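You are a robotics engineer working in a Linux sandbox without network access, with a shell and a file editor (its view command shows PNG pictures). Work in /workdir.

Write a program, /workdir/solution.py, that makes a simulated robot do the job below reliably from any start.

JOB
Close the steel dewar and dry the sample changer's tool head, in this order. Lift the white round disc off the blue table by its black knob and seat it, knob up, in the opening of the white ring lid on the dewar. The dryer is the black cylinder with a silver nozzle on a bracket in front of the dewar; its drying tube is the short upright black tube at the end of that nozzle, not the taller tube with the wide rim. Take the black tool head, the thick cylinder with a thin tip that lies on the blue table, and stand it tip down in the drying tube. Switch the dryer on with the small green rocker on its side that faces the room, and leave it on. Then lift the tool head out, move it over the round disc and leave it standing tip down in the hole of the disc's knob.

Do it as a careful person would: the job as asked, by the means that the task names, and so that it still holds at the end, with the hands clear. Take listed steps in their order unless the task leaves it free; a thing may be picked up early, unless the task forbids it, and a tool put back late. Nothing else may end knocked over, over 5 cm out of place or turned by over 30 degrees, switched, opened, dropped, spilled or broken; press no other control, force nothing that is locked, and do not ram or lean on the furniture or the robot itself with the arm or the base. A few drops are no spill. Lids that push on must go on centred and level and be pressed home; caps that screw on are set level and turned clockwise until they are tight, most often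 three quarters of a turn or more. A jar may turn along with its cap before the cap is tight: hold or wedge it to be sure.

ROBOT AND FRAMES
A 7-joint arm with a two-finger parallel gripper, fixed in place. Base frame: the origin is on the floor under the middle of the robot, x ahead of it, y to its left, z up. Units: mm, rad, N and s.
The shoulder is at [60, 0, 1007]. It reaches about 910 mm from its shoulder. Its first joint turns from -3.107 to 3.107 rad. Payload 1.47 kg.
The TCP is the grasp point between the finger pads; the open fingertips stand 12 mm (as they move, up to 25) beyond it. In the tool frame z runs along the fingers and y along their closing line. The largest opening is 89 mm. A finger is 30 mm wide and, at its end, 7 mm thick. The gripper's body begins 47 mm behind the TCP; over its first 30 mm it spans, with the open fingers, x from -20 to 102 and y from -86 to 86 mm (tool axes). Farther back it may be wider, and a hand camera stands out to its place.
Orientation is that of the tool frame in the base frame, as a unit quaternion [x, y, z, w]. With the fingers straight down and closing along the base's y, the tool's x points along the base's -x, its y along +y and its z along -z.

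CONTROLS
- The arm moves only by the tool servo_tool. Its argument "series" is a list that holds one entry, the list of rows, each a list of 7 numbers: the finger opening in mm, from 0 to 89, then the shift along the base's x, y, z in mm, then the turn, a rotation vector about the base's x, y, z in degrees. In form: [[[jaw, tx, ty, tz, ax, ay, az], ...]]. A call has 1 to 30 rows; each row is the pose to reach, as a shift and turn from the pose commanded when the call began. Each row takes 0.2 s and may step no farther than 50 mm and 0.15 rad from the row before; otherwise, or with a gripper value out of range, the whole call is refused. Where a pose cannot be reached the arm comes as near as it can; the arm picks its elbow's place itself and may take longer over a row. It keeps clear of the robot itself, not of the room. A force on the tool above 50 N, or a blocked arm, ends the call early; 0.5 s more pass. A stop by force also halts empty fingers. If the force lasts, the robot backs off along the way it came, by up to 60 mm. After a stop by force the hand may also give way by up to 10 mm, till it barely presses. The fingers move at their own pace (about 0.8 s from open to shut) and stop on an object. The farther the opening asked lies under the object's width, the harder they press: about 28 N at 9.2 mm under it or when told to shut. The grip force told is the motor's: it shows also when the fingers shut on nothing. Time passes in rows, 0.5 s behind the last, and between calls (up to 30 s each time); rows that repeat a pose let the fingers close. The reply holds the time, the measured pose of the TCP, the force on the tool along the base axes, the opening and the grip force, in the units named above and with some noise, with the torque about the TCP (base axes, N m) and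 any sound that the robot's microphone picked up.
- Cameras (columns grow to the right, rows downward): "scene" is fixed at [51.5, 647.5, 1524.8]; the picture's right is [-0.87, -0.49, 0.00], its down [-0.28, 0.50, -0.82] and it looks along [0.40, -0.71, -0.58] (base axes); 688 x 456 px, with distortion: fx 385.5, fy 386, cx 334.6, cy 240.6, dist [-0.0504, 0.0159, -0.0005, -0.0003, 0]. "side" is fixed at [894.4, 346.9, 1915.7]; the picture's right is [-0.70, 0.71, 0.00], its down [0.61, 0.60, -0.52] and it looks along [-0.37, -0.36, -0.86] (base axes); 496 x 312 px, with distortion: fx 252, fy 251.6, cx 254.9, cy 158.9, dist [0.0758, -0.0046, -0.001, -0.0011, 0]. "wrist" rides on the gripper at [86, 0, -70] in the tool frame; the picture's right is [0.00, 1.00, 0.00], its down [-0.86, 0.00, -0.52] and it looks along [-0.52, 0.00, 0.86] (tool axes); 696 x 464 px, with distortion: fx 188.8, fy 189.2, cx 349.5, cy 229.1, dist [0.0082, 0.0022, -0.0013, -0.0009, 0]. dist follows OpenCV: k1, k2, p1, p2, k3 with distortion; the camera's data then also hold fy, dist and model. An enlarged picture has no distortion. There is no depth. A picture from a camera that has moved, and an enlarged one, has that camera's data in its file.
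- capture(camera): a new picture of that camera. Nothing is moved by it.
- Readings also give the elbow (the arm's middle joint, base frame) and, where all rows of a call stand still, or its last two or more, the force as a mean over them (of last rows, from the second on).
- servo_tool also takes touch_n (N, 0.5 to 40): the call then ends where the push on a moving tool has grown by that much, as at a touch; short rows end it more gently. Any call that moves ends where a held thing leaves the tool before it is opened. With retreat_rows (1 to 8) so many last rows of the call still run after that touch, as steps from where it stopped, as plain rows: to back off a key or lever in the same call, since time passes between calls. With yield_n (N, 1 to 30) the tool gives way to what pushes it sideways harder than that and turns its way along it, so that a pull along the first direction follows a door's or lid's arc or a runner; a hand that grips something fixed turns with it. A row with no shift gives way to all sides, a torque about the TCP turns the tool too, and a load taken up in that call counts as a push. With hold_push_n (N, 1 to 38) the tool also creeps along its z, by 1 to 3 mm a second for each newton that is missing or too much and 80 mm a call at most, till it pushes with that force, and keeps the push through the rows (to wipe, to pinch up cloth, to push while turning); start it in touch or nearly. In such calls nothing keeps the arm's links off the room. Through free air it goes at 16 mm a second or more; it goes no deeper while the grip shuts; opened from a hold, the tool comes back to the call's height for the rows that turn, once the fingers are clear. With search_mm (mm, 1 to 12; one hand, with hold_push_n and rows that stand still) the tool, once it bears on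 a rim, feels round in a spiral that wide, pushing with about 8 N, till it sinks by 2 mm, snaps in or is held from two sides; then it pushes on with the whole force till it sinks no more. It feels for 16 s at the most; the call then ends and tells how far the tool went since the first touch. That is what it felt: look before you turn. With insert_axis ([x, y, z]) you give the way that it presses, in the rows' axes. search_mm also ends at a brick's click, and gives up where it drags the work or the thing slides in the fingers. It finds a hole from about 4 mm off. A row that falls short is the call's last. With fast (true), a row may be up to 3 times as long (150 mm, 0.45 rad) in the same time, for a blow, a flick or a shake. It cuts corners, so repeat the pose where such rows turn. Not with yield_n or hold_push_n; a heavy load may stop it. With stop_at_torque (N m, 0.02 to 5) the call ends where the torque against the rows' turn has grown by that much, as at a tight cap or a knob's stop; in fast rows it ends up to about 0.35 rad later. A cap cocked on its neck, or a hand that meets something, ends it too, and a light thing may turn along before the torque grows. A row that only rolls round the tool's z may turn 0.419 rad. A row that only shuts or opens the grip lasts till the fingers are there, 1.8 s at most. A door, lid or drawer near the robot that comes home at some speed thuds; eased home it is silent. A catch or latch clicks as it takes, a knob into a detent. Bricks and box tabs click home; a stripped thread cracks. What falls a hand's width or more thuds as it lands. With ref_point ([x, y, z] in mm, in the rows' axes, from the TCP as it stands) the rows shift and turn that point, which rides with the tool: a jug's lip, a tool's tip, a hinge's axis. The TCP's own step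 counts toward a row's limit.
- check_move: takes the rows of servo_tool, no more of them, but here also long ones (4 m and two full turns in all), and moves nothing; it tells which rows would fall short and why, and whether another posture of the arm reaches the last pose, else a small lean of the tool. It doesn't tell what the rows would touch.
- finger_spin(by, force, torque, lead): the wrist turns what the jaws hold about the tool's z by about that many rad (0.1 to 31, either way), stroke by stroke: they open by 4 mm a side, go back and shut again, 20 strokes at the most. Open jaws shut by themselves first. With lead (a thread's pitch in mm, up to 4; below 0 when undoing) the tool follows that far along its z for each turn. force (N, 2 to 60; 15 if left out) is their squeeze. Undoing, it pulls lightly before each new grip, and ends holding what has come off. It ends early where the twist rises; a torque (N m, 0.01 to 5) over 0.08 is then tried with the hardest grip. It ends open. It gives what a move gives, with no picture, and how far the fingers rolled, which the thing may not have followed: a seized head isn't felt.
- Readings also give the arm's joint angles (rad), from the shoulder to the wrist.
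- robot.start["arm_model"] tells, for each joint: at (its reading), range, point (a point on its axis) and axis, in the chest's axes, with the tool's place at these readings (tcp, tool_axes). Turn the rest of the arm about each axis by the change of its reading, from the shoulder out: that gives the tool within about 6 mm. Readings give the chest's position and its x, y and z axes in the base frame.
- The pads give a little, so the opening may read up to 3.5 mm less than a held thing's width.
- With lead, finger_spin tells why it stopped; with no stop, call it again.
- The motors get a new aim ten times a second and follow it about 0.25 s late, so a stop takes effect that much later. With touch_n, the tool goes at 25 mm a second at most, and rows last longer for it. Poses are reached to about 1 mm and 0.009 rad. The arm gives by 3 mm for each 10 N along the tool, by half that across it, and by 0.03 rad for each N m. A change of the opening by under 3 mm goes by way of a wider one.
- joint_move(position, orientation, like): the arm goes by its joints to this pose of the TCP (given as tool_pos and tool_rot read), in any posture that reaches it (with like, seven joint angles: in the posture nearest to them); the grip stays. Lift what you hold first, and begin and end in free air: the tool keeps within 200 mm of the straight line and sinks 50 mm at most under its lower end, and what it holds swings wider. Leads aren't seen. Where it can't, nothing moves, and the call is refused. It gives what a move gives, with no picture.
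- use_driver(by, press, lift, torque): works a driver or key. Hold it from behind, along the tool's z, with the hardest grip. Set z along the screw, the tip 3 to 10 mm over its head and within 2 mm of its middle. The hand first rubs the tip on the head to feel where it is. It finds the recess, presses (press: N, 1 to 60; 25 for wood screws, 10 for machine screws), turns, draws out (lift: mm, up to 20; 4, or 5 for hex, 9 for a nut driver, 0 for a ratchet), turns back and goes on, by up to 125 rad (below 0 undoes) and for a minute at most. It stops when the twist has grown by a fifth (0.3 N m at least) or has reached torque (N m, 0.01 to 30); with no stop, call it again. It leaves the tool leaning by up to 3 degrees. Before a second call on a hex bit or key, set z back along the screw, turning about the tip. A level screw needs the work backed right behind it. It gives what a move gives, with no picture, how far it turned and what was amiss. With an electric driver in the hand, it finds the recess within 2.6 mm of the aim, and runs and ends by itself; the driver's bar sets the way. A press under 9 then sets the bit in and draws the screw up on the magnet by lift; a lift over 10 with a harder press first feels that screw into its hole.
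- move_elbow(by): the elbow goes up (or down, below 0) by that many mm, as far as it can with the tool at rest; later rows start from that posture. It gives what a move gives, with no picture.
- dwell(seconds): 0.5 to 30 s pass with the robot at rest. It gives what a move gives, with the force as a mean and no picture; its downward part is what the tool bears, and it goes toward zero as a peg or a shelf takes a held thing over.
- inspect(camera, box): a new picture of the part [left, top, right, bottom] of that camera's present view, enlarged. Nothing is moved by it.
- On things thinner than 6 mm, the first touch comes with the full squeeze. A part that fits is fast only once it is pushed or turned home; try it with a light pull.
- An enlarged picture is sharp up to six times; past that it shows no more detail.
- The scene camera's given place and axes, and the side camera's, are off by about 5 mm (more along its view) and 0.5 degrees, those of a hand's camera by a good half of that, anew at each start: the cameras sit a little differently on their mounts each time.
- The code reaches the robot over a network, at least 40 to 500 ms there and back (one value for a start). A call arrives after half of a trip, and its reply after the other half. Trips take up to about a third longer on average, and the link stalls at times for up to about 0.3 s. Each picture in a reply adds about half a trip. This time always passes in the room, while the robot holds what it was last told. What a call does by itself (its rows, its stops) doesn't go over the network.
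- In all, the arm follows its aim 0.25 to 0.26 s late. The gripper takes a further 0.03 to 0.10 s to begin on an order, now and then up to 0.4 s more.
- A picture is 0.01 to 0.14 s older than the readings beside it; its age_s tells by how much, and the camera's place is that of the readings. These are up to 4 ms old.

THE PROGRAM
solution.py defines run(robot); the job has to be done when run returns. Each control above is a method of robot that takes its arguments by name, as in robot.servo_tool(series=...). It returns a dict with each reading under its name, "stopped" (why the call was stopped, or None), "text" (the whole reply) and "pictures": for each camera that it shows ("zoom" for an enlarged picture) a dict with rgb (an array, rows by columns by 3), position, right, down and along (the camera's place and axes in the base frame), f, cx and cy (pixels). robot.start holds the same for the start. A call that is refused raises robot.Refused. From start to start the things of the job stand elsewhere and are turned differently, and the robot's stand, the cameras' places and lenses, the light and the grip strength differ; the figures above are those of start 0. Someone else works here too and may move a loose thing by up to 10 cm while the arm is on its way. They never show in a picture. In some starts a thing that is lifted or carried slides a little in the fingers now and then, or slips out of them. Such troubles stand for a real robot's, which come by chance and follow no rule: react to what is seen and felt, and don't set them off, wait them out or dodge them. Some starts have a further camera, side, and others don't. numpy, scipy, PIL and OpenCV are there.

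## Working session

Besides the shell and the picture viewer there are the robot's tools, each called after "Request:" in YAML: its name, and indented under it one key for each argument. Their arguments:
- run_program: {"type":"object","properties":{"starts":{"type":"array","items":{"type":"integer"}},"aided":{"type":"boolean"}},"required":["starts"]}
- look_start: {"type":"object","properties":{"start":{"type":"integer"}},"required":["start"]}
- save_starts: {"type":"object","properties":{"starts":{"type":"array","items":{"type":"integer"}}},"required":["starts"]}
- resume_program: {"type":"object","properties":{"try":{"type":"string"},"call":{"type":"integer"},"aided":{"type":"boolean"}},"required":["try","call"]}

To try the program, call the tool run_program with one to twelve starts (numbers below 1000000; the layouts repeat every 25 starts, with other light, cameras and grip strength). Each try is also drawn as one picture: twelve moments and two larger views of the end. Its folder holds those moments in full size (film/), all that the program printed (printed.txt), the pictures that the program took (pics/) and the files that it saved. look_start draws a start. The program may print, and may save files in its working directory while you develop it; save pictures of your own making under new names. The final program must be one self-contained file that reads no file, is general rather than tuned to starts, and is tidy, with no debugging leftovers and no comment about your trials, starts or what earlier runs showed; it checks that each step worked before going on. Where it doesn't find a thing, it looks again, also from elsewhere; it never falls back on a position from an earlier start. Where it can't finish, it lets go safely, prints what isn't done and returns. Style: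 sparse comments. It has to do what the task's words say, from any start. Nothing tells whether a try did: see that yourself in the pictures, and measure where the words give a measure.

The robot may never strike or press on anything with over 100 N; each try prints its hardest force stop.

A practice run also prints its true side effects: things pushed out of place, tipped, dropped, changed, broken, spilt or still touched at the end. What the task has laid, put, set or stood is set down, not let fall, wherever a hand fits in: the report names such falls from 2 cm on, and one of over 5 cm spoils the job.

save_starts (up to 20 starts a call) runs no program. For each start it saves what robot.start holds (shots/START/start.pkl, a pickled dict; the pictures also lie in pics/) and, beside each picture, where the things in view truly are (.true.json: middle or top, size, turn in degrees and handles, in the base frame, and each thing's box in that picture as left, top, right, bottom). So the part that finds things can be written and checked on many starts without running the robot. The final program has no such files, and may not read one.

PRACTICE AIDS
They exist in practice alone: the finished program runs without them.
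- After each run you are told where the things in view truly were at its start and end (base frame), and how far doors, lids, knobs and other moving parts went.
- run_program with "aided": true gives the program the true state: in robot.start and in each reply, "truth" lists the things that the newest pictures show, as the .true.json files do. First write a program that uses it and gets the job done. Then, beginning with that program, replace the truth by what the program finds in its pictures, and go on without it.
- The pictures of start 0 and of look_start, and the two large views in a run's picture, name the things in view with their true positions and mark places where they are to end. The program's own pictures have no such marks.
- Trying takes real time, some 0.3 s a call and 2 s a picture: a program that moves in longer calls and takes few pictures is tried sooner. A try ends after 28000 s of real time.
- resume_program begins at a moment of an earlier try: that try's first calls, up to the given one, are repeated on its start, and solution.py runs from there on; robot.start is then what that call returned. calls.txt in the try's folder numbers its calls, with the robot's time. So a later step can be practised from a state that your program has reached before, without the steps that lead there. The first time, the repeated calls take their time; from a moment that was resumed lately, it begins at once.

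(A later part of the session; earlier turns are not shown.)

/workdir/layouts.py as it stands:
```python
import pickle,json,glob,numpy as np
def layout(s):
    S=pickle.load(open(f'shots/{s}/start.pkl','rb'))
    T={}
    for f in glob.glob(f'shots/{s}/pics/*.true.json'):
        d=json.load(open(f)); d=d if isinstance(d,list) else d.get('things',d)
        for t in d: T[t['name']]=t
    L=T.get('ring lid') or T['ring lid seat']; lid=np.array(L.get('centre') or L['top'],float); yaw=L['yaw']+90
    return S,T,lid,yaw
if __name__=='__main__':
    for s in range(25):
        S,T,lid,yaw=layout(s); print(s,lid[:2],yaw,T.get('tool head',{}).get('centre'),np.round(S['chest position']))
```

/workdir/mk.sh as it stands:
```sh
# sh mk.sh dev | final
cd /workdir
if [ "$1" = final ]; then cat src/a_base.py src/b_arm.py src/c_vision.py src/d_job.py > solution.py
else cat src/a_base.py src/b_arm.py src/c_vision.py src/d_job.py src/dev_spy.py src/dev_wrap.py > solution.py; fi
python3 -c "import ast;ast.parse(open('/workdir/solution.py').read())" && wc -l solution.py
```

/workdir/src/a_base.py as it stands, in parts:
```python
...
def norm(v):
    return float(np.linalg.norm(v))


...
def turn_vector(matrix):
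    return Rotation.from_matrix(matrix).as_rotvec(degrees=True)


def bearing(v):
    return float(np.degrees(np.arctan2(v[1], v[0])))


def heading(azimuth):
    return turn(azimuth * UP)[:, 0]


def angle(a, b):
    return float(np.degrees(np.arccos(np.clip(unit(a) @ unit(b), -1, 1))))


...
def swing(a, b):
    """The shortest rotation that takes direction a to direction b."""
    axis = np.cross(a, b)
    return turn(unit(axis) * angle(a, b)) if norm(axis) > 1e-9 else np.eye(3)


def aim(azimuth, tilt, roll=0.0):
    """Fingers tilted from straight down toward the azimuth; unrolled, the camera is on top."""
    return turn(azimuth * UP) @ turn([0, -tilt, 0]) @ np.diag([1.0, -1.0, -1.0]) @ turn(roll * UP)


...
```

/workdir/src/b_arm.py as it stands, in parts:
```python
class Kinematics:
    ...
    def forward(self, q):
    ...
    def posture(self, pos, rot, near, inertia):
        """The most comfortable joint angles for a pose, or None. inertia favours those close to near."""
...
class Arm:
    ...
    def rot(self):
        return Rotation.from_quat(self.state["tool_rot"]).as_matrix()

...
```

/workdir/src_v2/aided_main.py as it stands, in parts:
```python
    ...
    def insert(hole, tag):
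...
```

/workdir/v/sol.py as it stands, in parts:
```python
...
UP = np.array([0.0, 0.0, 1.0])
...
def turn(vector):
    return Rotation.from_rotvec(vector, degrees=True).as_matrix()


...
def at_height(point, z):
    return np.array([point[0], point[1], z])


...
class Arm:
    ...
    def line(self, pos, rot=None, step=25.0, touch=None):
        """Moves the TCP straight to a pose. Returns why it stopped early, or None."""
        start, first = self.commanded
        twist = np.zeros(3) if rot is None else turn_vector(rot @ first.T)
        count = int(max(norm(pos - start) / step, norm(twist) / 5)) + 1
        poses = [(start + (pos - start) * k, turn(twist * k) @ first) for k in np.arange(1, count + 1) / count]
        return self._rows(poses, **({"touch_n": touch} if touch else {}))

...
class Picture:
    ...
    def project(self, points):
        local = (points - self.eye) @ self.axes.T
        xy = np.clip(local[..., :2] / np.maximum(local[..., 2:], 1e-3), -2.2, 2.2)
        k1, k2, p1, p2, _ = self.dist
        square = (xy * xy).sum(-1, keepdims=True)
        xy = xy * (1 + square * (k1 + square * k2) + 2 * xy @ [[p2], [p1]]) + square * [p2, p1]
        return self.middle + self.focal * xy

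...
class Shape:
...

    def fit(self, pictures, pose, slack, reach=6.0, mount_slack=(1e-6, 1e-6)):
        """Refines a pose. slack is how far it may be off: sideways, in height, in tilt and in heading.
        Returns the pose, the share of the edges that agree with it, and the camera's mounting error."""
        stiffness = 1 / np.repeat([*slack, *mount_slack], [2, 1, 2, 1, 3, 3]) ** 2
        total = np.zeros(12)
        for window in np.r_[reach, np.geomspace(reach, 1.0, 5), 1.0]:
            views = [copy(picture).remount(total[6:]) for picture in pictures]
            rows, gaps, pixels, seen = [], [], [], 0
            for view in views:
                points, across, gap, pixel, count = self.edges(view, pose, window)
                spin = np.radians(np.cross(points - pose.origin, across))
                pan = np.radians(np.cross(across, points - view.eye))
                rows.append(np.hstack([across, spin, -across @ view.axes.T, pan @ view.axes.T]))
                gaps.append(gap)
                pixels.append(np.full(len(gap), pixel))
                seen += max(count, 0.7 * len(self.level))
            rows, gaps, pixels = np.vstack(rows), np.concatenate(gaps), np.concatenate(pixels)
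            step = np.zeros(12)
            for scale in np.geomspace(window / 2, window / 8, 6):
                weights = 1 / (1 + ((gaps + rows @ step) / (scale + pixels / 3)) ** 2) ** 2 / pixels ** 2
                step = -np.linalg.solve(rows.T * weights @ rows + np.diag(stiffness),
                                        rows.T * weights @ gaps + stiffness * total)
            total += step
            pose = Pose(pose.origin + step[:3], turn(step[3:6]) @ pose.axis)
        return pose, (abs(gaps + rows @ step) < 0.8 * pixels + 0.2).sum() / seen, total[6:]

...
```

```bash
cd /workdir; for r in 041_start10 040_start19 040_start24; do echo == $r; awk '/take_lying_tool/{f=1} f{print} /standing_tool q/{if(f)exit}' runs/$r/trace.txt | sed 's/| round disc[^|]*//; s/, / /g' | cut -c1-150 | sed -n '9,40p'; done
```

```text
== 041_start10
#90 servo t=204 p=[613.4 449.4 931.0] F=[-0.3 0.3 -0.4] o=88.4 q=[0.67 0.73 0.03 1.16 -0.06 1.03 0.16]  
#91 inspect measure-head | tool head [652.0 472.0 825.0] t83 y-90.0
      BEST measure q=0.77 [692.6 496.8 815.3] tilt 82.9 az 32
#92 servo t=206 p=[624.0 453.7 886.0] F=[0.1 0.0 0.6] o=88.4 q=[0.67 0.82 0.03 1.15 -0.06 0.96 0.16]  
#93 servo t=209 p=[635.6 461.0 828.6] F=[-0.6 -0.2 -0.3] o=88.4 q=[0.66 0.94 0.03 1.09 -0.06 0.88 0.16]  
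#94 inspect measure-head | tool head [652.0 472.0 825.0] t83 y-90.0
      BEST measure q=0.74 [692.6 496.7 815.4] tilt 82.8 az 32
#95 servo t=211 p=[635.3 461.0 828.6] F=[0.5 -0.7 -0.3] o=29.0 q=[0.66 0.94 0.03 1.1 -0.06 0.88 0.16]  
#96 servo t=213 p=[636.1 461.3 850.9] F=[-0.5 -0.5 -4.2] o=29.0 q=[0.66 0.92 0.03 1.07 -0.06 0.93 0.16]  
#97 dwell t=214 p=[636.2 461.3 852.7] F=[-0.2 0.2 -4.6] o=29.0 q=[0.66 0.92 0.03 1.07 -0.06 0.93 0.16]  
#98 joint t=218 p=[675.3 492.7 938.4] F=[0.4 0.8 -4.3] o=29.0 q=[0.69 0.88 -0.03 1.6 -0.01 -0.65 -1.54]  
>> insert_tool
#99 joint t=223 p=[651.7 473.6 1200.4] F=[1.0 -0.5 -3.8] o=29.0 q=[0.44 0.65 -0.04 1.29 -1.08 -0.71 -2.16]  
#100 joint t=226 p=[767.9 -110.1 1203.7] F=[-0.3 0.2 -5.6] o=29.0 q=[-0.4 0.49 -0.04 1.55 -1.01 -0.78 -2.27]  
#101 joint t=229 p=[437.4 -552.3 1200.2] F=[0.2 0.6 -3.7] o=29.0 q=[-1.22 0.32 -0.05 1.82 -0.93 -0.83 -2.39]  
#102 dwell t=230 p=[437.7 -552.3 1200.1] F=[-0.3 -0.2 -3.9] o=29.0 q=[-1.22 0.33 -0.05 1.82 -0.93 -0.83 -2.39]  
#103 inspect held_tool | tool head [463.0 -571.0 1182.0] t19 y-24.0
      BEST held_tool q=0.98 [479.3 -581.8 1138.8] tilt 19.8 az -36
#104 servo t=234 p=[414.1 -537.7 1076.5] F=[-0.9 0.3 -3.8] o=29.0 q=[-1.23 0.32 -0.1 1.92 -1.28 -0.69 -2.18]  
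#105 dwell t=235 p=[414.4 -537.5 1076.6] F=[-0.8 -0.3 -4.6] o=29.0 q=[-1.22 0.32 -0.1 1.92 -1.28 -0.69 -2.18]  
#106 inspect held_tool | tool head [432.0 -551.0 1045.0] t1 y-25.0
      BEST held_tool q=1.00 [435.0 -551.7 998.7] tilt 0.4 az 91
#107 servo t=237 p=[415.9 -538.7 1056.6] F=[-0.5 1.0 -3.6] o=29.0 q=[-1.21 0.35 -0.11 1.96 -1.18 -0.71 -2.3]  
#108 servo t=241 p=[415.4 -538.9 1006.0] F=[-0.2 -1.4 -1.4] o=29.0 q=[-1.17 0.43 -0.13 2.04 -1.0 -0.79 -2.51] stopped in row 20: the force on the tool
#109 servo t=243 p=[415.8 -539.1 1006.1] F=[0.2 -0.7 -0.1] o=88.4 q=[-1.17 0.44 -0.13 2.03 -1.0 -0.79 -2.51]  
#110 dwell t=244 p=[415.8 -539.1 1006.2] F=[0.3 -0.5 -0.2] o=88.4 q=[-1.17 0.44 -0.13 2.03 -1.0 -0.79 -2.51]  
#111 servo t=246 p=[367.2 -502.6 1027.6] F=[0.9 -0.8 -0.7] o=88.4 q=[-1.21 0.26 -0.19 2.22 -1.09 -0.84 -2.49]  
#112 servo t=247 p=[410.7 -475.5 1059.7] F=[0.4 0.5 0.8] o=88.4 q=[-1.12 0.15 -0.14 2.25 -1.04 -0.72 -2.46]  
#113 inspect standing_tool | tool head [433.0 -553.0 975.0] t0 y-25.0
      BEST standing_tool q=0.89 [437.6 -555.1 927.7] tilt 1.1 az -51
== 040_start19
#48 joint t=94 p=[364.9 347.1 1160.5] F=[0.6 0.6 0.1] o=88.9 q=[0.85 -0.2 0.03 1.77 -0.07 1.36 0.33]  
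#49 servo t=98 p=[364.7 348.0 931.2] F=[0.5 0.0 0.4] o=88.9 q=[0.81 -0.12 0.06 2.35 -0.1 0.7 0.39]  
#50 inspect measure-head | tool head [402.0 372.0 825.0] t83 y-90.0
      BEST measure q=0.78 [441.9 396.8 815.9] tilt 83.0 az 32
#51 servo t=99 p=[373.9 353.8 888.4] F=[0.6 -0.4 0.5] o=88.9 q=[0.8 -0.01 0.06 2.37 -0.13 0.57 0.4]  
#52 servo t=102 p=[384.4 361.7 831.0] F=[-0.6 0.5 0.8] o=88.9 q=[0.79 0.15 0.06 2.37 -0.19 0.41 0.45]  
#53 inspect measure-head | tool head [402.0 372.0 825.0] t83 y-90.0
      BEST measure q=0.74 [441.8 396.8 816.0] tilt 83.0 az 32
#54 servo t=105 p=[384.5 361.5 830.9] F=[-0.6 -0.7 -0.4] o=29.5 q=[0.79 0.15 0.06 2.37 -0.18 0.41 0.45]  
#55 servo t=106 p=[384.6 362.0 855.5] F=[-0.6 0.6 -4.2] o=29.5 q=[0.79 0.09 0.07 2.35 -0.16 0.48 0.42]  
#56 dwell t=108 p=[385.0 361.8 855.8] F=[0.2 0.8 -3.5] o=29.5 q=[0.78 0.09 0.07 2.35 -0.16 0.48 0.42]  
#57 joint_move REFUSED it found no way there; nothing moved
#58 servo t=115 p=[412.2 416.2 862.7] F=[0.1 0.1 -4.5] o=29.5 q=[0.83 0.21 -0.04 2.46 -0.34 -0.18 -0.16]  
#59 servo t=122 p=[423.4 418.2 909.2] F=[-0.2 0.3 -3.7] o=29.5 q=[1.24 0.35 -0.45 2.57 -0.15 -0.85 -0.97]  
#60 servo t=126 p=[418.4 399.1 940.8] F=[0.0 -0.2 -4.2] o=29.5 q=[1.32 0.42 -0.53 2.63 -0.06 -1.18 -1.35]  
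>> insert_tool
#61 joint t=129 p=[418.2 399.5 1200.0] F=[0.1 -0.3 -4.8] o=29.2 q=[0.45 -0.06 0.01 2.34 -0.94 -0.96 -2.47]  
#62 joint t=131 p=[638.5 51.9 1204.3] F=[0.3 -0.2 -5.1] o=29.2 q=[-0.21 0.06 -0.04 2.17 -0.93 -0.93 -2.45]  
#63 joint t=134 p=[558.6 -373.7 1203.8] F=[0.0 -0.3 -5.2] o=29.2 q=[-0.92 0.19 -0.04 2.01 -0.92 -0.88 -2.44]  
#64 joint t=136 p=[184.0 -651.6 1200.2] F=[-0.1 0.1 -3.8] o=29.2 q=[-1.62 0.31 -0.06 1.84 -0.93 -0.85 -2.4]  
#65 dwell t=137 p=[186.2 -651.4 1200.4] F=[0.1 0.2 -4.1] o=29.2 q=[-1.61 0.31 -0.06 1.85 -0.92 -0.85 -2.4]  
#66 inspect held_tool | tool head [179.0 -641.0 1171.0] t0 y-48.0
      BEST held_tool q=0.85 [180.9 -643.6 1123.8] tilt 0.5 az -97
#67 servo t=141 p=[189.7 -662.0 1077.5] F=[-0.6 0.5 -3.8] o=29.2 q=[-1.57 0.53 -0.06 1.94 -0.7 -1.04 -2.7]  
#68 dwell t=142 p=[190.0 -661.8 1077.9] F=[0.2 0.3 -4.0] o=29.2 q=[-1.57 0.53 -0.06 1.94 -0.7 -1.04 -2.7]  
#69 inspect held_tool | tool head [183.0 -652.0 1049.0] t0 y-48.0
      BEST held_tool q=0.88 [185.2 -653.0 1001.5] tilt 0.2 az 74
#70 servo t=144 p=[188.9 -661.4 1056.6] F=[-0.1 -0.3 -3.6] o=29.2 q=[-1.56 0.58 -0.07 1.95 -0.68 -1.08 -2.73]  
#71 servo t=147 p=[189.0 -661.4 1016.3] F=[-0.2 0.1 -3.5] o=29.2 q=[-1.54 0.67 -0.08 1.94 -0.64 -1.15 -2.79]  
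#72 servo t=149 p=[189.3 -661.5 1016.6] F=[0.1 0.3 -0.3] o=88.7 q=[-1.54 0.68 -0.08 1.94 -0.64 -1.16 -2.79]  
#73 dwell t=150 p=[189.3 -661.5 1016.3] F=[-0.1 0.0 0.3] o=88.7 q=[-1.54 0.68 -0.08 1.94 -0.64 -1.16 -2.79]  
#74 servo t=152 p=[155.0 -605.8 1016.5] F=[0.0 -0.1 0.0] o=88.7 q=[-1.59 0.56 -0.12 2.17 -0.69 -1.28 -2.83]  
== 040_start24
#51 servo t=128 p=[562.8 448.8 930.9] F=[0.0 -0.1 -0.3] o=88.9 q=[0.72 0.56 0.03 1.44 -0.07 0.92 0.22]  
#52 inspect measure-head | tool head [602.0 472.0 825.0] t83 y-90.0
      BEST measure q=0.77 [642.9 496.6 815.6] tilt 82.9 az 32
#53 servo t=129 p=[573.6 452.2 890.7] F=[0.2 0.1 1.5] o=88.9 q=[0.71 0.64 0.03 1.43 -0.08 0.84 0.22]  
#54 servo t=133 p=[585.7 460.7 828.3] F=[0.7 1.1 0.7] o=88.9 q=[0.71 0.78 0.02 1.39 -0.08 0.75 0.22]  
#55 inspect measure-head | tool head [602.0 472.0 825.0] t83 y-90.0
      BEST measure q=0.69 [643.3 496.6 815.8] tilt 82.9 az 32
#56 servo t=135 p=[585.6 460.8 828.7] F=[-0.6 -1.3 0.9] o=29.2 q=[0.71 0.77 0.02 1.39 -0.08 0.75 0.22]  
#57 servo t=137 p=[586.7 461.5 852.6] F=[0.1 0.2 -4.3] o=29.2 q=[0.71 0.74 0.03 1.37 -0.08 0.8 0.22]  
#58 dwell t=138 p=[586.7 461.5 852.6] F=[0.4 -0.5 -4.1] o=29.2 q=[0.71 0.74 0.03 1.37 -0.08 0.8 0.22]  
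#59 joint t=142 p=[623.8 494.3 936.8] F=[1.2 0.1 -3.8] o=29.2 q=[0.73 0.78 -0.01 1.8 0.0 -0.74 -1.57]  
>> insert_tool
#60 joint t=146 p=[623.9 493.7 1200.2] F=[0.6 -0.1 -4.2] o=29.2 q=[0.48 0.61 -0.04 1.36 -1.05 -0.72 -2.2]  
#61 joint t=149 p=[750.1 -115.8 1203.5] F=[-0.4 0.0 -4.7] o=29.2 q=[-0.41 0.44 -0.05 1.64 -0.99 -0.8 -2.3]  
#62 joint t=152 p=[385.7 -552.8 1199.9] F=[-0.2 0.0 -3.4] o=29.2 q=[-1.29 0.25 -0.05 1.94 -0.91 -0.87 -2.43]  
#63 dwell t=153 p=[385.6 -553.0 1199.7] F=[-0.4 -0.9 -4.4] o=29.2 q=[-1.29 0.25 -0.05 1.94 -0.91 -0.87 -2.43]  
#64 inspect held_tool | tool head [392.0 -559.0 1181.0] t20 y-28.0
      BEST held_tool q=0.94 [407.5 -570.3 1136.6] tilt 21.3 az -39
#65 servo t=158 p=[384.6 -552.2 1070.2] F=[-0.4 0.8 -4.2] o=29.2 q=[-1.28 0.3 -0.09 1.94 -1.27 -0.66 -2.2]  
#66 dwell t=159 p=[384.6 -552.2 1070.1] F=[-0.9 -0.1 -3.2] o=29.2 q=[-1.28 0.3 -0.09 1.94 -1.27 -0.66 -2.2]  
#67 inspect held_tool | tool head [385.0 -553.0 1042.0] t5 y-28.0
      BEST held_tool q=0.88 [383.8 -551.5 993.2] tilt 5.2 az 141
#68 servo t=161 p=[381.5 -550.0 1079.7] F=[0.7 0.2 -5.0] o=29.2 q=[-1.27 0.3 -0.1 2.02 -1.09 -0.75 -2.38]  
#69 dwell t=163 p=[381.4 -550.1 1079.8] F=[0.8 0.0 -4.4] o=29.2 q=[-1.27 0.3 -0.1 2.02 -1.09 -0.75 -2.37]  
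#70 inspect held_tool | tool head [383.0 -553.0 1051.0] t0 y-28.0
      BEST held_tool q=1.00 [386.4 -553.5 1003.3] tilt 1.6 az -33
#71 servo t=165 p=[382.6 -551.0 1079.0] F=[0.4 0.0 -4.2] o=29.2 q=[-1.27 0.3 -0.1 1.99 -1.15 -0.72 -2.31]  
#72 dwell t=166 p=[382.6 -551.0 1079.1] F=[0.1 0.6 -3.7] o=29.2 q=[-1.27 0.3 -0.1 1.99 -1.15 -0.72 -2.31]  
#73 inspect held_tool | tool head [384.0 -553.0 1051.0] t1 y-28.0
      BEST held_tool q=1.00 [385.9 -553.2 1002.6] tilt 0.4 az 110
#74 servo t=169 p=[381.5 -551.6 1056.1] F=[0.2 0.1 -3.9] o=29.2 q=[-1.26 0.33 -0.11 2.03 -1.07 -0.76 -2.41]  
#75 servo t=174 p=[381.1 -551.1 1003.6] F=[-0.3 -0.2 -3.6] o=29.2 q=[-1.26 0.43 -0.09 2.1 -0.91 -0.83 -2.62] stopped in row 21: the force on the tool 
```

```bash
cd /workdir; cat > t33.py <<'E'
import sys,numpy as np,cv2
sys.path.insert(0,'v'); from sol import *
from layouts import layout
tiles=[]
for s,cam in ((3,'scene'),(10,'scene'),(0,'side')):
    S,T,lid,yaw=layout(s)
    if cam not in S['pictures']: continue
    p=Picture(S['pictures'][cam])
    for z in (800,):
        v,u=np.meshgrid(np.arange(900,100,-1.25),np.arange(350,-200,-1.25))
        pts=np.stack([u,v,0*u],-1)@turn(yaw*UP).T+at_height(lid,z)
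        im=cv2.remap(p.rgb,p.project(pts).astype(np.float32),None,cv2.INTER_CUBIC).clip(0,255)
        im=(255*(im/255)**0.6).astype(np.uint8)
        for vv in range(200,900,100):
            x=int((900-vv)/1.25); cv2.line(im,(x,0),(x,8),(255,255,0)); cv2.putText(im,str(vv),(x-12,20),0,0.35,(255,255,0))
        for uu in range(-100,350,100):
            y=int((350-uu)/1.25); cv2.line(im,(0,y),(640,y),(120,120,0)); cv2.putText(im,str(uu),(2,y-2),0,0.35,(255,255,0))
        tiles.append(im)
cv2.imwrite('v/table_top.png',np.vstack([np.hstack(tiles[:2]),np.hstack([tiles[-1],0*tiles[0]])])[...,::-1])
E
sh mk.sh final; cp solution.py v/sol.py; python3 t33.py
```

```text
861 solution.py
```

View /workdir/v/table_top.png

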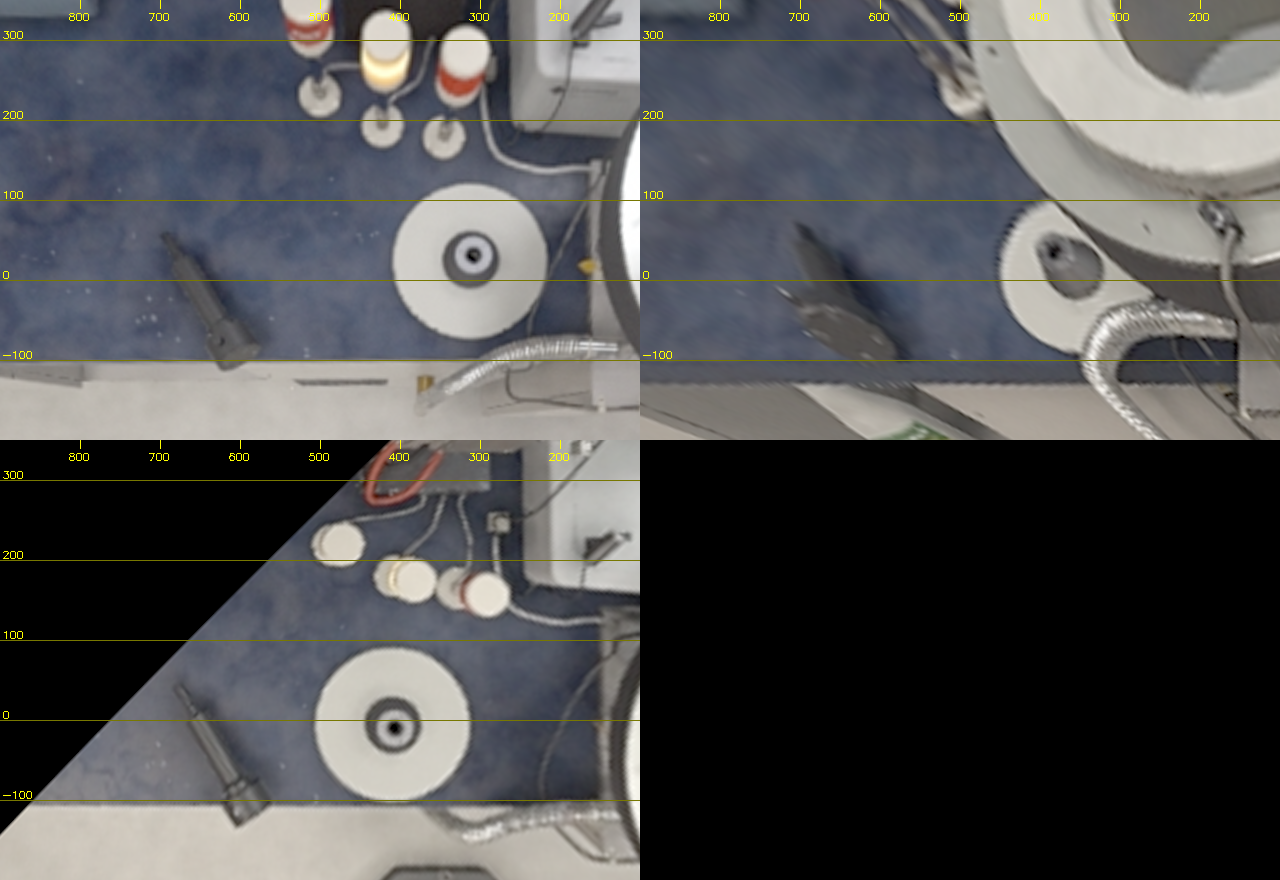

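```bash
cd /workdir; cat > t34.py <<'E'
import sys,numpy as np
sys.path.insert(0,'v'); from sol import *
from layouts import layout
np.set_printoptions(precision=2,suppress=True,linewidth=220)
def track(K,q,pos,rot):
    def res(x):
        p,r=K.forward(x)[:2]; return np.r_[p-pos,4*turn_vector(r@rot.T),0.5*(x-q),0.3*x[2]]
    f=least_squares(res,np.clip(q,K.low+1e-3,K.high-1e-3),bounds=(K.low,K.high),max_nfev=30); return f.x,norm(f.fun[:6])
def line(K,q,p0,r0,p1,r1,n=8):
    tw=turn_vector(r1@r0.T); out=[]
    for k in np.arange(1,n+1)/n:
        p,r=p0+(p1-p0)*k,turn(tw*k)@r0; q,e=track(K,q,p,r); out.append((q,e,p,r))
    return out
SIDE=float(sys.argv[1])
for s in (0,1,3,4,8,15,19,20):
    S,T,lid,yaw=layout(s); K=Kinematics(S)
    W=lambda u,v,z: at_height(lid+turn(yaw*UP)@[u,v,0],z)
    St=lambda p: np.round(at_height(turn(-yaw*UP)@(p-lid),p[2]))
    rad=lambda p: bearing(p-K.shoulder)
    a=aim(32+yaw,83)[:,2]; g=W(-27,640,822)-20*a
    for lean in range(20):
        r=swing(-UP,aim(rad(g),lean)[:,2])@aim(32+yaw,13); q=K.posture(g+30*UP,r,np.zeros(7),0.002)
        if q is not None and q[3]>0.7: break
    g=g-6*r[:,2]; q,e=track(K,q,g,r); ah=r.T@a
    print(s,'r=%.0f lean'%(norm((g-K.shoulder)[:2])),lean,q)
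    u=heading(yaw)
    pA=g+12*UP+45*heading(rad(g)-60); rA=r
    goal=aim(rad(g)+SIDE,90,90)
    if goal[:,0]@heading(rad(g))<0: goal=aim(rad(g)+SIDE,90,-90); print('roll -90')
    pB=pA+28*UP+25*u; rB=turn(0.55*turn_vector(goal@r.T))@r
    pC=pB+65*UP; rC=goal
    pts=np.array([[105,45,-85],[105,-45,-85],[102,21,-47],[102,-21,-47],[0,86,-47],[0,-86,-47],[15,21.5,25],[15,-21.5,25],[-15,21.5,25],[-15,-21.5,25]])
    p0,r0=g,r
    for n,p1,r1 in (('A',pA,rA),('B',pB,rB),('C',pC,rC)):
        L=line(K,q,p0,r0,p1,r1); q=L[-1][0]; p0,r0=p1,r1
        low=min((p+pts@r.T)[:,2].min() for _,_,p,r in L)
        tl=min(min((p+6*r[:,2]-72*r@ah)[2]-28,(p+6*r[:,2]+112*r@ah)[2]-6) for _,_,p,r in L)
        P=K.forward(q)[2]
        print('   ',n,q,'err %.1f q4min %.2f q6min %.2f'%(max(l[1] for l in L),min(l[0][3] for l in L),min(l[0][5] for l in L)),'hand %.0f tool %.0f tilt %.0f'%(low,tl,angle(r1[:,2],-UP)),'tcp',St(p1),'j7',St(P[6]),'j6',St(P[5]))
E
python3 t34.py 45
```

```text
0 r=706 lean 0 [ 0.63  0.8  -0.    1.34 -0.02  0.77  0.08]
    A [ 0.57  0.88  0.    1.16 -0.01  0.87  0.01] err 0.0 q4min 1.16 q6min 0.78 hand 804 tool 806 tilt 13 tcp [ -4. 610. 842.] j7 [-33. 592. 988.] j6 [-113.  541. 1066.]
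    B [ 0.19  0.9   0.3   1.27  0.9   0.78 -0.49] err 0.0 q4min 1.19 q6min 0.75 hand 816 tool 819 tilt 53 tcp [ 21. 610. 870.] j7 [ 11. 491. 961.] j6 [ -70.  429. 1031.]
    C [ 0.12  0.89  0.24  1.4   1.74  1.12 -0.79] err 0.0 q4min 1.28 q6min 0.81 hand 834 tool 845 tilt 90 tcp [ 21. 610. 935.] j7 [ -4. 462. 935.] j6 [-72. 375. 989.]
1 r=736 lean 0 [ 0.69  0.93 -0.    1.11 -0.03  0.88  0.14]
    A [ 0.63  1.06  0.    0.85 -0.02  1.01  0.08] err 0.0 q4min 0.85 q6min 0.89 hand 804 tool 806 tilt 13 tcp [ -3. 612. 842.] j7 [-32. 595. 988.] j6 [-109.  539. 1066.]
    B [ 0.28  1.02  0.3   1.08  0.82  0.8  -0.37] err 0.0 q4min 0.90 q6min 0.80 hand 816 tool 819 tilt 52 tcp [ 22. 612. 870.] j7 [ 16. 494. 962.] j6 [ -63.  424. 1025.]
    C [ 0.2   1.    0.27  1.23  1.69  1.08 -0.72] err 0.0 q4min 1.10 q6min 0.82 hand 834 tool 846 tilt 90 tcp [ 22. 612. 935.] j7 [  6. 464. 935.] j6 [-62. 373. 985.]
3 r=740 lean 0 [ 1.65  0.96 -0.01  1.05 -0.08  0.91  0.34]
    A [ 1.59  1.1   0.    0.76 -0.06  1.06  0.27] err 0.0 q4min 0.76 q6min 0.93 hand 804 tool 806 tilt 13 tcp [ -1. 620. 842.] j7 [-29. 602. 988.] j6 [ -97.  535. 1066.]
    B [ 1.22  1.    0.33  1.12  0.79  0.73 -0.29] err 0.0 q4min 0.86 q6min 0.73 hand 816 tool 820 tilt 52 tcp [ 24. 620. 870.] j7 [ 32. 502. 963.] j6 [ -38.  423. 1025.]
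    C [ 1.14  1.01  0.29  1.21  1.67  1.07 -0.71] err 0.0 q4min 1.14 q6min 0.75 hand 834 tool 848 tilt 90 tcp [ 24. 620. 935.] j7 [ 33. 470. 935.] j6 [-19. 370. 985.]
4 r=775 lean 3 [ 1.6   1.12 -0.02  0.8  -0.05  0.96  0.28]
    A [ 1.55  1.32 -0.04  0.4  -0.    1.12  0.21] err 7.9 q4min 0.40 q6min 0.98 hand 803 tool 806 tilt 16 tcp [ -2. 617. 842.] j7 [-42. 588. 985.] j6 [-118.  521. 1055.]
    B [ 1.23  1.19  0.33  0.8   0.69  0.81 -0.2 ] err 4.3 q4min 0.40 q6min 0.81 hand 815 tool 820 tilt 53 tcp [ 23. 617. 870.] j7 [ 25. 498. 961.] j6 [ -50.  416. 1014.]
    C [ 1.14  1.16  0.31  0.95  1.58  1.03 -0.59] err 0.0 q4min 0.83 q6min 0.82 hand 833 tool 848 tilt 90 tcp [ 23. 617. 935.] j7 [ 25. 468. 935.] j6 [-37. 370. 978.]
8 r=486 lean 0 [ 0.7   0.15 -0.    2.37 -0.08  0.39  0.21]
    A [ 0.63  0.19 -0.01  2.28 -0.03  0.45  0.09] err 0.0 q4min 2.28 q6min 0.40 hand 804 tool 806 tilt 13 tcp [ -3. 613. 842.] j7 [-31. 595. 988.] j6 [-109.  539. 1066.]
    B [ 0.28  0.25  0.06  2.21  1.35  0.84 -0.98] err 0.0 q4min 2.21 q6min 0.42 hand 816 tool 819 tilt 52 tcp [ 22. 613. 870.] j7 [ 18. 495. 962.] j6 [ -43.  449. 1059.]
    C [ 0.11  0.36  0.03  2.28  1.77  1.45 -1.07] err 0.0 q4min 2.22 q6min 0.92 hand 834 tool 846 tilt 90 tcp [ 22. 613. 935.] j7 [  8. 464. 935.] j6 [ -37.  371. 1002.]
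15 r=669 lean 0 [ 1.66  0.67 -0.01  1.56 -0.1   0.7   0.38]
    A [ 1.59  0.74 -0.    1.41 -0.08  0.77  0.3 ] err 0.0 q4min 1.41 q6min 0.71 hand 804 tool 806 tilt 13 tcp [ -1. 620. 842.] j7 [-29. 602. 988.] j6 [ -96.  534. 1066.]
    B [ 1.12  0.74  0.37  1.54  0.98  0.65 -0.51] err 0.0 q4min 1.45 q6min 0.58 hand 816 tool 820 tilt 52 tcp [ 24. 620. 870.] j7 [ 33. 503. 963.] j6 [ -36.  433. 1038.]
    C [ 1.09  0.78  0.23  1.6   1.76  1.18 -0.86] err 0.0 q4min 1.55 q6min 0.70 hand 834 tool 848 tilt 90 tcp [ 24. 620. 935.] j7 [ 34. 470. 935.] j6 [ -9. 370. 993.]
19 r=485 lean 0 [ 0.86  0.15 -0.01  2.37 -0.16  0.41  0.43]
    A [ 0.78  0.19 -0.01  2.28 -0.1   0.46  0.3 ] err 0.0 q4min 2.28 q6min 0.41 hand 804 tool 806 tilt 13 tcp [ -1. 619. 842.] j7 [-30. 602. 988.] j6 [ -96.  533. 1066.]
    B [ 0.43  0.23  0.06  2.24  1.38  0.8  -0.94] err 0.0 q4min 2.24 q6min 0.39 hand 816 tool 820 tilt 52 tcp [ 24. 619. 870.] j7 [ 32. 502. 963.] j6 [ -24.  451. 1060.]
    C [ 0.25  0.35  0.02  2.28  1.76  1.46 -1.08] err 0.0 q4min 2.25 q6min 0.89 hand 834 tool 848 tilt 90 tcp [ 24. 619. 935.] j7 [ 32. 470. 935.] j6 [   1.  371. 1002.]
20 r=707 lean 0 [ 1.49  0.8  -0.    1.34 -0.04  0.78  0.17]
    A [ 1.43  0.89  0.    1.15 -0.03  0.88  0.11] err 0.0 q4min 1.15 q6min 0.79 hand 804 tool 806 tilt 13 tcp [ -3. 613. 842.] j7 [-31. 595. 988.] j6 [-108.  538. 1066.]
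    B [ 1.04  0.89  0.32  1.29  0.89  0.75 -0.46] err 0.0 q4min 1.19 q6min 0.71 hand 816 tool 819 tilt 52 tcp [ 22. 613. 870.] j7 [ 18. 495. 962.] j6 [ -59.  428. 1031.]
    C [ 0.97  0.89  0.25  1.4   1.73  1.12 -0.79] err 0.0 q4min 1.31 q6min 0.78 hand 834 tool 846 tilt 90 tcp [ 22. 613. 935.] j7 [  9. 464. 935.] j6 [-53. 372. 989.]
```

```bash
cd /workdir; for r in 041_start10 040_start19; do echo == $r; awk '/>> switch_on/{f=1} f{print}' runs/$r/trace.txt | sed 's/| round disc[^|]*//; s/, / /g; s/F=\[[^]]*\]//' | grep -v -e BEST -e inspect | cut -c1-130; done
```

```text
== 041_start10
>> switch_on
#114 servo t=250 p=[410.4 -477.1 1160.2]  o=88.4 q=[-1.14 0.06 -0.16 1.93 -1.59 -0.63 -1.8]  
#115 servo t=252 p=[410.4 -476.7 1160.8]  o=0.0 q=[-1.14 0.06 -0.16 1.93 -1.59 -0.63 -1.8]  
>> find_rocker
#116 joint t=257 p=[273.0 -367.0 1159.9]  o=0.0 q=[-1.3 -0.52 -0.11 2.29 0.93 1.13 -1.5]  
#117 servo t=259 p=[272.7 -368.3 1023.6]  o=0.0 q=[-1.25 -0.43 -0.13 2.55 1.12 0.92 -1.84]  
#119 joint t=261 p=[282.7 -369.1 883.0]  o=0.0 q=[-1.26 -0.09 -0.07 2.61 1.51 0.83 -2.36]  
      ROCKER [401.1 -398.0 861.0] [397.0 -397.0 863.0]
#121 servo t=262 p=[303.8 -392.1 872.5]  o=0.0 q=[-1.24 0.03 -0.05 2.52 1.57 0.81 -2.38]  
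#123 servo t=264 p=[357.3 -392.6 872.1]  o=0.0 q=[-1.15 0.08 0.01 2.45 1.69 0.72 -2.37]  
#124 servo t=267 p=[367.0 -392.9 873.1]  o=0.0 q=[-1.13 0.09 0.02 2.43 1.7 0.7 -2.37] stopped in row 10: the force on the tool cha
#125 servo t=268 p=[303.7 -390.9 872.0]  o=0.0 q=[-1.21 0.02 -0.08 2.52 1.57 0.81 -2.38]  
#127 servo t=271 p=[281.1 -389.5 1072.1]  o=0.0 q=[-1.3 -0.4 -0.09 2.4 1.06 0.99 -1.72]  
#128 servo t=272 p=[281.1 -389.8 1072.1]  o=88.6 q=[-1.3 -0.4 -0.09 2.4 1.06 0.99 -1.73]  
#129 dwell t=283 p=[281.1 -389.8 1072.0]  o=88.6 q=[-1.3 -0.4 -0.09 2.4 1.06 0.99 -1.73]  
>> stand_tool
>> view_standing_tool
#130 servo t=285 p=[280.6 -389.3 1198.7]  o=88.6 q=[-1.33 -0.44 -0.09 2.12 0.92 1.19 -1.44]  
#131 joint t=291 p=[412.3 -474.9 1200.2]  o=88.6 q=[-0.91 -0.2 -0.02 2.07 1.37 0.29 1.68]  
#132 servo t=292 p=[410.3 -475.4 1061.0]  o=88.6 q=[-0.88 -0.06 -0.07 2.18 2.1 0.36 0.89]  
>> take_standing_tool
#134 servo t=295 p=[387.4 -519.4 1014.8]  o=88.6 q=[-0.94 0.08 -0.14 2.15 2.14 0.53 0.78]  
#135 servo t=299 p=[432.7 -550.2 996.8]  o=88.6 q=[-0.91 0.26 -0.13 1.97 2.21 0.5 0.76]  
#136 servo t=302 p=[432.6 -550.4 996.8]  o=29.2 q=[-0.91 0.26 -0.13 1.97 2.21 0.5 0.76]  
#137 servo t=305 p=[432.1 -551.0 1056.5]  o=29.2 q=[-0.9 0.18 -0.12 1.93 2.02 0.42 0.97]  
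#138 dwell t=306 p=[432.0 -551.2 1056.5]  o=29.2 q=[-0.9 0.18 -0.12 1.93 2.02 0.42 0.97]  
>> insert_tool
#139 joint t=308 p=[432.6 -550.8 1199.6]  o=29.2 q=[-0.91 0.05 -0.15 1.88 2.22 0.55 0.84]  
#140 joint t=311 p=[680.4 -169.7 1199.6]  o=29.2 q=[-0.51 -0.02 0.16 1.96 2.22 0.56 0.84]  
#141 dwell t=312 p=[680.5 -169.8 1199.8]  o=29.2 q=[-0.51 -0.02 0.16 1.96 2.22 0.56 0.84]  
#143 servo t=316 p=[676.7 -168.6 1187.3]  o=29.2 q=[-0.48 -0.02 0.18 1.9 1.28 0.37 1.74]  
#144 dwell t=317 p=[676.6 -168.9 1187.1]  o=29.2 q=[-0.48 -0.02 0.18 1.9 1.28 0.37 1.74]  
#146 servo t=318 p=[675.1 -169.2 1188.2]  o=29.2 q=[-0.48 -0.03 0.18 1.92 1.47 0.36 1.56]  
#147 dwell t=320 p=[675.2 -169.1 1188.0]  o=29.2 q=[-0.48 -0.03 0.18 1.92 1.46 0.36 1.56]  
#149 servo t=322 p=[676.7 -168.2 1166.6]  o=29.2 q=[-0.47 -0.01 0.18 1.93 1.56 0.36 1.46]  
#150 servo t=327 p=[674.8 -168.2 1113.9]  o=29.2 q=[-0.46 0.03 0.17 1.99 1.8 0.36 1.2] stopped in row 21: the force on the tool ch
#151 servo t=328 p=[674.0 -167.4 1113.9]  o=88.5 q=[-0.46 0.02 0.17 1.99 1.81 0.37 1.19]  
#152 dwell t=330 p=[674.0 -167.4 1113.9]  o=88.5 q=[-0.46 0.02 0.17 1.99 1.81 0.37 1.19]  
#153 servo t=332 p=[614.2 -172.2 1134.5]  o=88.5 q=[-0.49 -0.18 0.12 2.17 1.71 0.44 1.28]  
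#154 servo t=333 p=[612.7 -124.7 1173.0]  o=88.5 q=[-0.44 -0.27 0.2 2.18 1.57 0.34 1.5]  
>> clear_hand
#156 servo t=335 p=[553.5 -130.9 1213.6]  o=88.5 q=[-0.5 -0.48 0.14 2.29 1.33 0.46 1.75]  
== 040_start19
>> switch_on
#77 servo t=156 p=[192.9 -569.9 1158.8]  o=88.7 q=[-1.55 0.03 -0.15 1.97 -1.57 -0.62 -1.83]  
#78 servo t=158 p=[193.1 -569.9 1158.6]  o=0.1 q=[-1.55 0.04 -0.15 1.97 -1.57 -0.62 -1.83]  
>> find_rocker
#79 joint t=163 p=[31.0 -464.6 1160.0]  o=0.1 q=[-1.68 0.01 -0.41 1.73 0.92 1.72 -1.88]  
#80 servo t=165 p=[30.4 -464.5 1023.3]  o=0.1 q=[-1.65 0.08 -0.42 2.0 0.94 1.51 -2.15]  
#82 joint t=167 p=[40.2 -466.6 883.5]  o=0.1 q=[-1.99 0.28 -0.01 2.13 1.0 1.26 -2.39]  
      ROCKER [150.3 -498.4 860.6] [147.0 -498.0 863.0]
#84 servo t=168 p=[51.9 -491.5 872.4]  o=0.1 q=[-1.96 0.35 0.0 2.06 1.03 1.23 -2.37]  
#86 servo t=170 p=[105.6 -491.5 871.5]  o=0.1 q=[-1.88 0.3 0.04 2.14 1.11 1.13 -2.36]  
#87 servo t=173 p=[117.2 -492.0 873.4]  o=0.1 q=[-1.86 0.3 0.05 2.15 1.12 1.12 -2.35] stopped in row 12: the force on the tool cha
#88 servo t=174 p=[52.6 -491.9 872.0]  o=0.1 q=[-1.93 0.35 -0.02 2.06 1.04 1.23 -2.38]  
#90 servo t=177 p=[32.1 -491.3 1070.9]  o=0.1 q=[-1.93 0.11 -0.11 1.84 0.93 1.55 -2.02]  
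#91 servo t=178 p=[32.0 -491.7 1071.5]  o=88.7 q=[-1.93 0.11 -0.11 1.84 0.93 1.56 -2.02]  
#92 dwell t=189 p=[32.0 -491.7 1071.5]  o=88.7 q=[-1.93 0.11 -0.11 1.84 0.93 1.56 -2.02]  
>> stand_tool
>> view_standing_tool
#93 servo t=191 p=[31.9 -491.1 1198.9]  o=88.7 q=[-1.92 0.1 -0.15 1.52 0.94 1.77 -1.78]  
#94 joint t=197 p=[194.0 -570.5 1200.2]  o=88.7 q=[-1.31 -0.21 -0.02 2.09 1.36 0.29 1.68]  
#95 servo t=199 p=[193.1 -571.0 1061.3]  o=88.7 q=[-1.27 -0.08 -0.09 2.2 2.09 0.36 0.89]  
>> take_standing_tool
#97 servo t=201 p=[157.8 -598.3 1015.5]  o=88.7 q=[-1.33 0.06 -0.16 2.18 2.14 0.55 0.78]  
#98 servo t=204 p=[187.2 -645.1 995.9]  o=88.7 q=[-1.3 0.24 -0.15 2.0 2.21 0.52 0.75]  
#99 servo t=206 p=[186.8 -645.2 996.1]  o=29.2 q=[-1.3 0.24 -0.15 2.0 2.21 0.52 0.75]  
#100 servo t=209 p=[186.4 -645.9 1055.9]  o=29.2 q=[-1.28 0.16 -0.15 1.96 2.03 0.44 0.96]  
#101 dwell t=210 p=[186.2 -645.9 1055.7]  o=29.2 q=[-1.28 0.16 -0.15 1.96 2.03 0.44 0.96]  
>> insert_tool
#102 joint t=212 p=[185.8 -646.0 1199.4]  o=29.2 q=[-1.27 0.03 -0.18 1.9 2.23 0.55 0.84]  
#103 joint t=215 p=[428.6 -266.8 1200.4]  o=29.2 q=[-0.74 -0.7 -0.01 2.56 2.08 0.54 1.0]  
#104 dwell t=216 p=[428.4 -268.2 1199.6]  o=29.2 q=[-0.74 -0.69 -0.01 2.56 2.09 0.55 0.98]  
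#106 servo t=218 p=[425.2 -267.4 1182.3]  o=29.2 q=[-0.74 -0.69 0.04 2.52 1.35 0.43 1.69]  
#107 dwell t=220 p=[425.1 -267.3 1182.3]  o=29.2 q=[-0.74 -0.69 0.04 2.52 1.35 0.43 1.68]  
#109 servo t=222 p=[422.9 -266.9 1160.5]  o=29.2 q=[-0.7 -0.69 0.02 2.56 1.46 0.4 1.56]  
#110 servo t=226 p=[423.4 -266.8 1107.8]  o=29.2 q=[-0.67 -0.64 -0.01 2.62 1.73 0.38 1.26] stopped in row 21: the force on the too
#111 servo t=228 p=[423.7 -266.9 1107.7]  o=88.6 q=[-0.67 -0.63 -0.01 2.62 1.74 0.38 1.25]  
#112 dwell t=230 p=[423.8 -266.9 1107.8]  o=88.6 q=[-0.67 -0.63 -0.01 2.62 1.74 0.38 1.25]  
#113 servo t=231 p=[364.9 -250.2 1128.4]  o=88.6 q=[-0.74 -0.92 -0.06 2.77 1.37 0.46 1.57]  
#114 servo t=232 p=[378.7 -202.2 1173.1]  o=88.6 q=[-0.82 -1.04 0.13 2.74 1.19 0.52 1.94]  
>> clear_hand
#116 servo t=235 p=[320.6 -186.3 1213.0]  o=88.6 q=[-0.58 -1.3 -0.16 2.77 0.51 0.56 2.43]  
```

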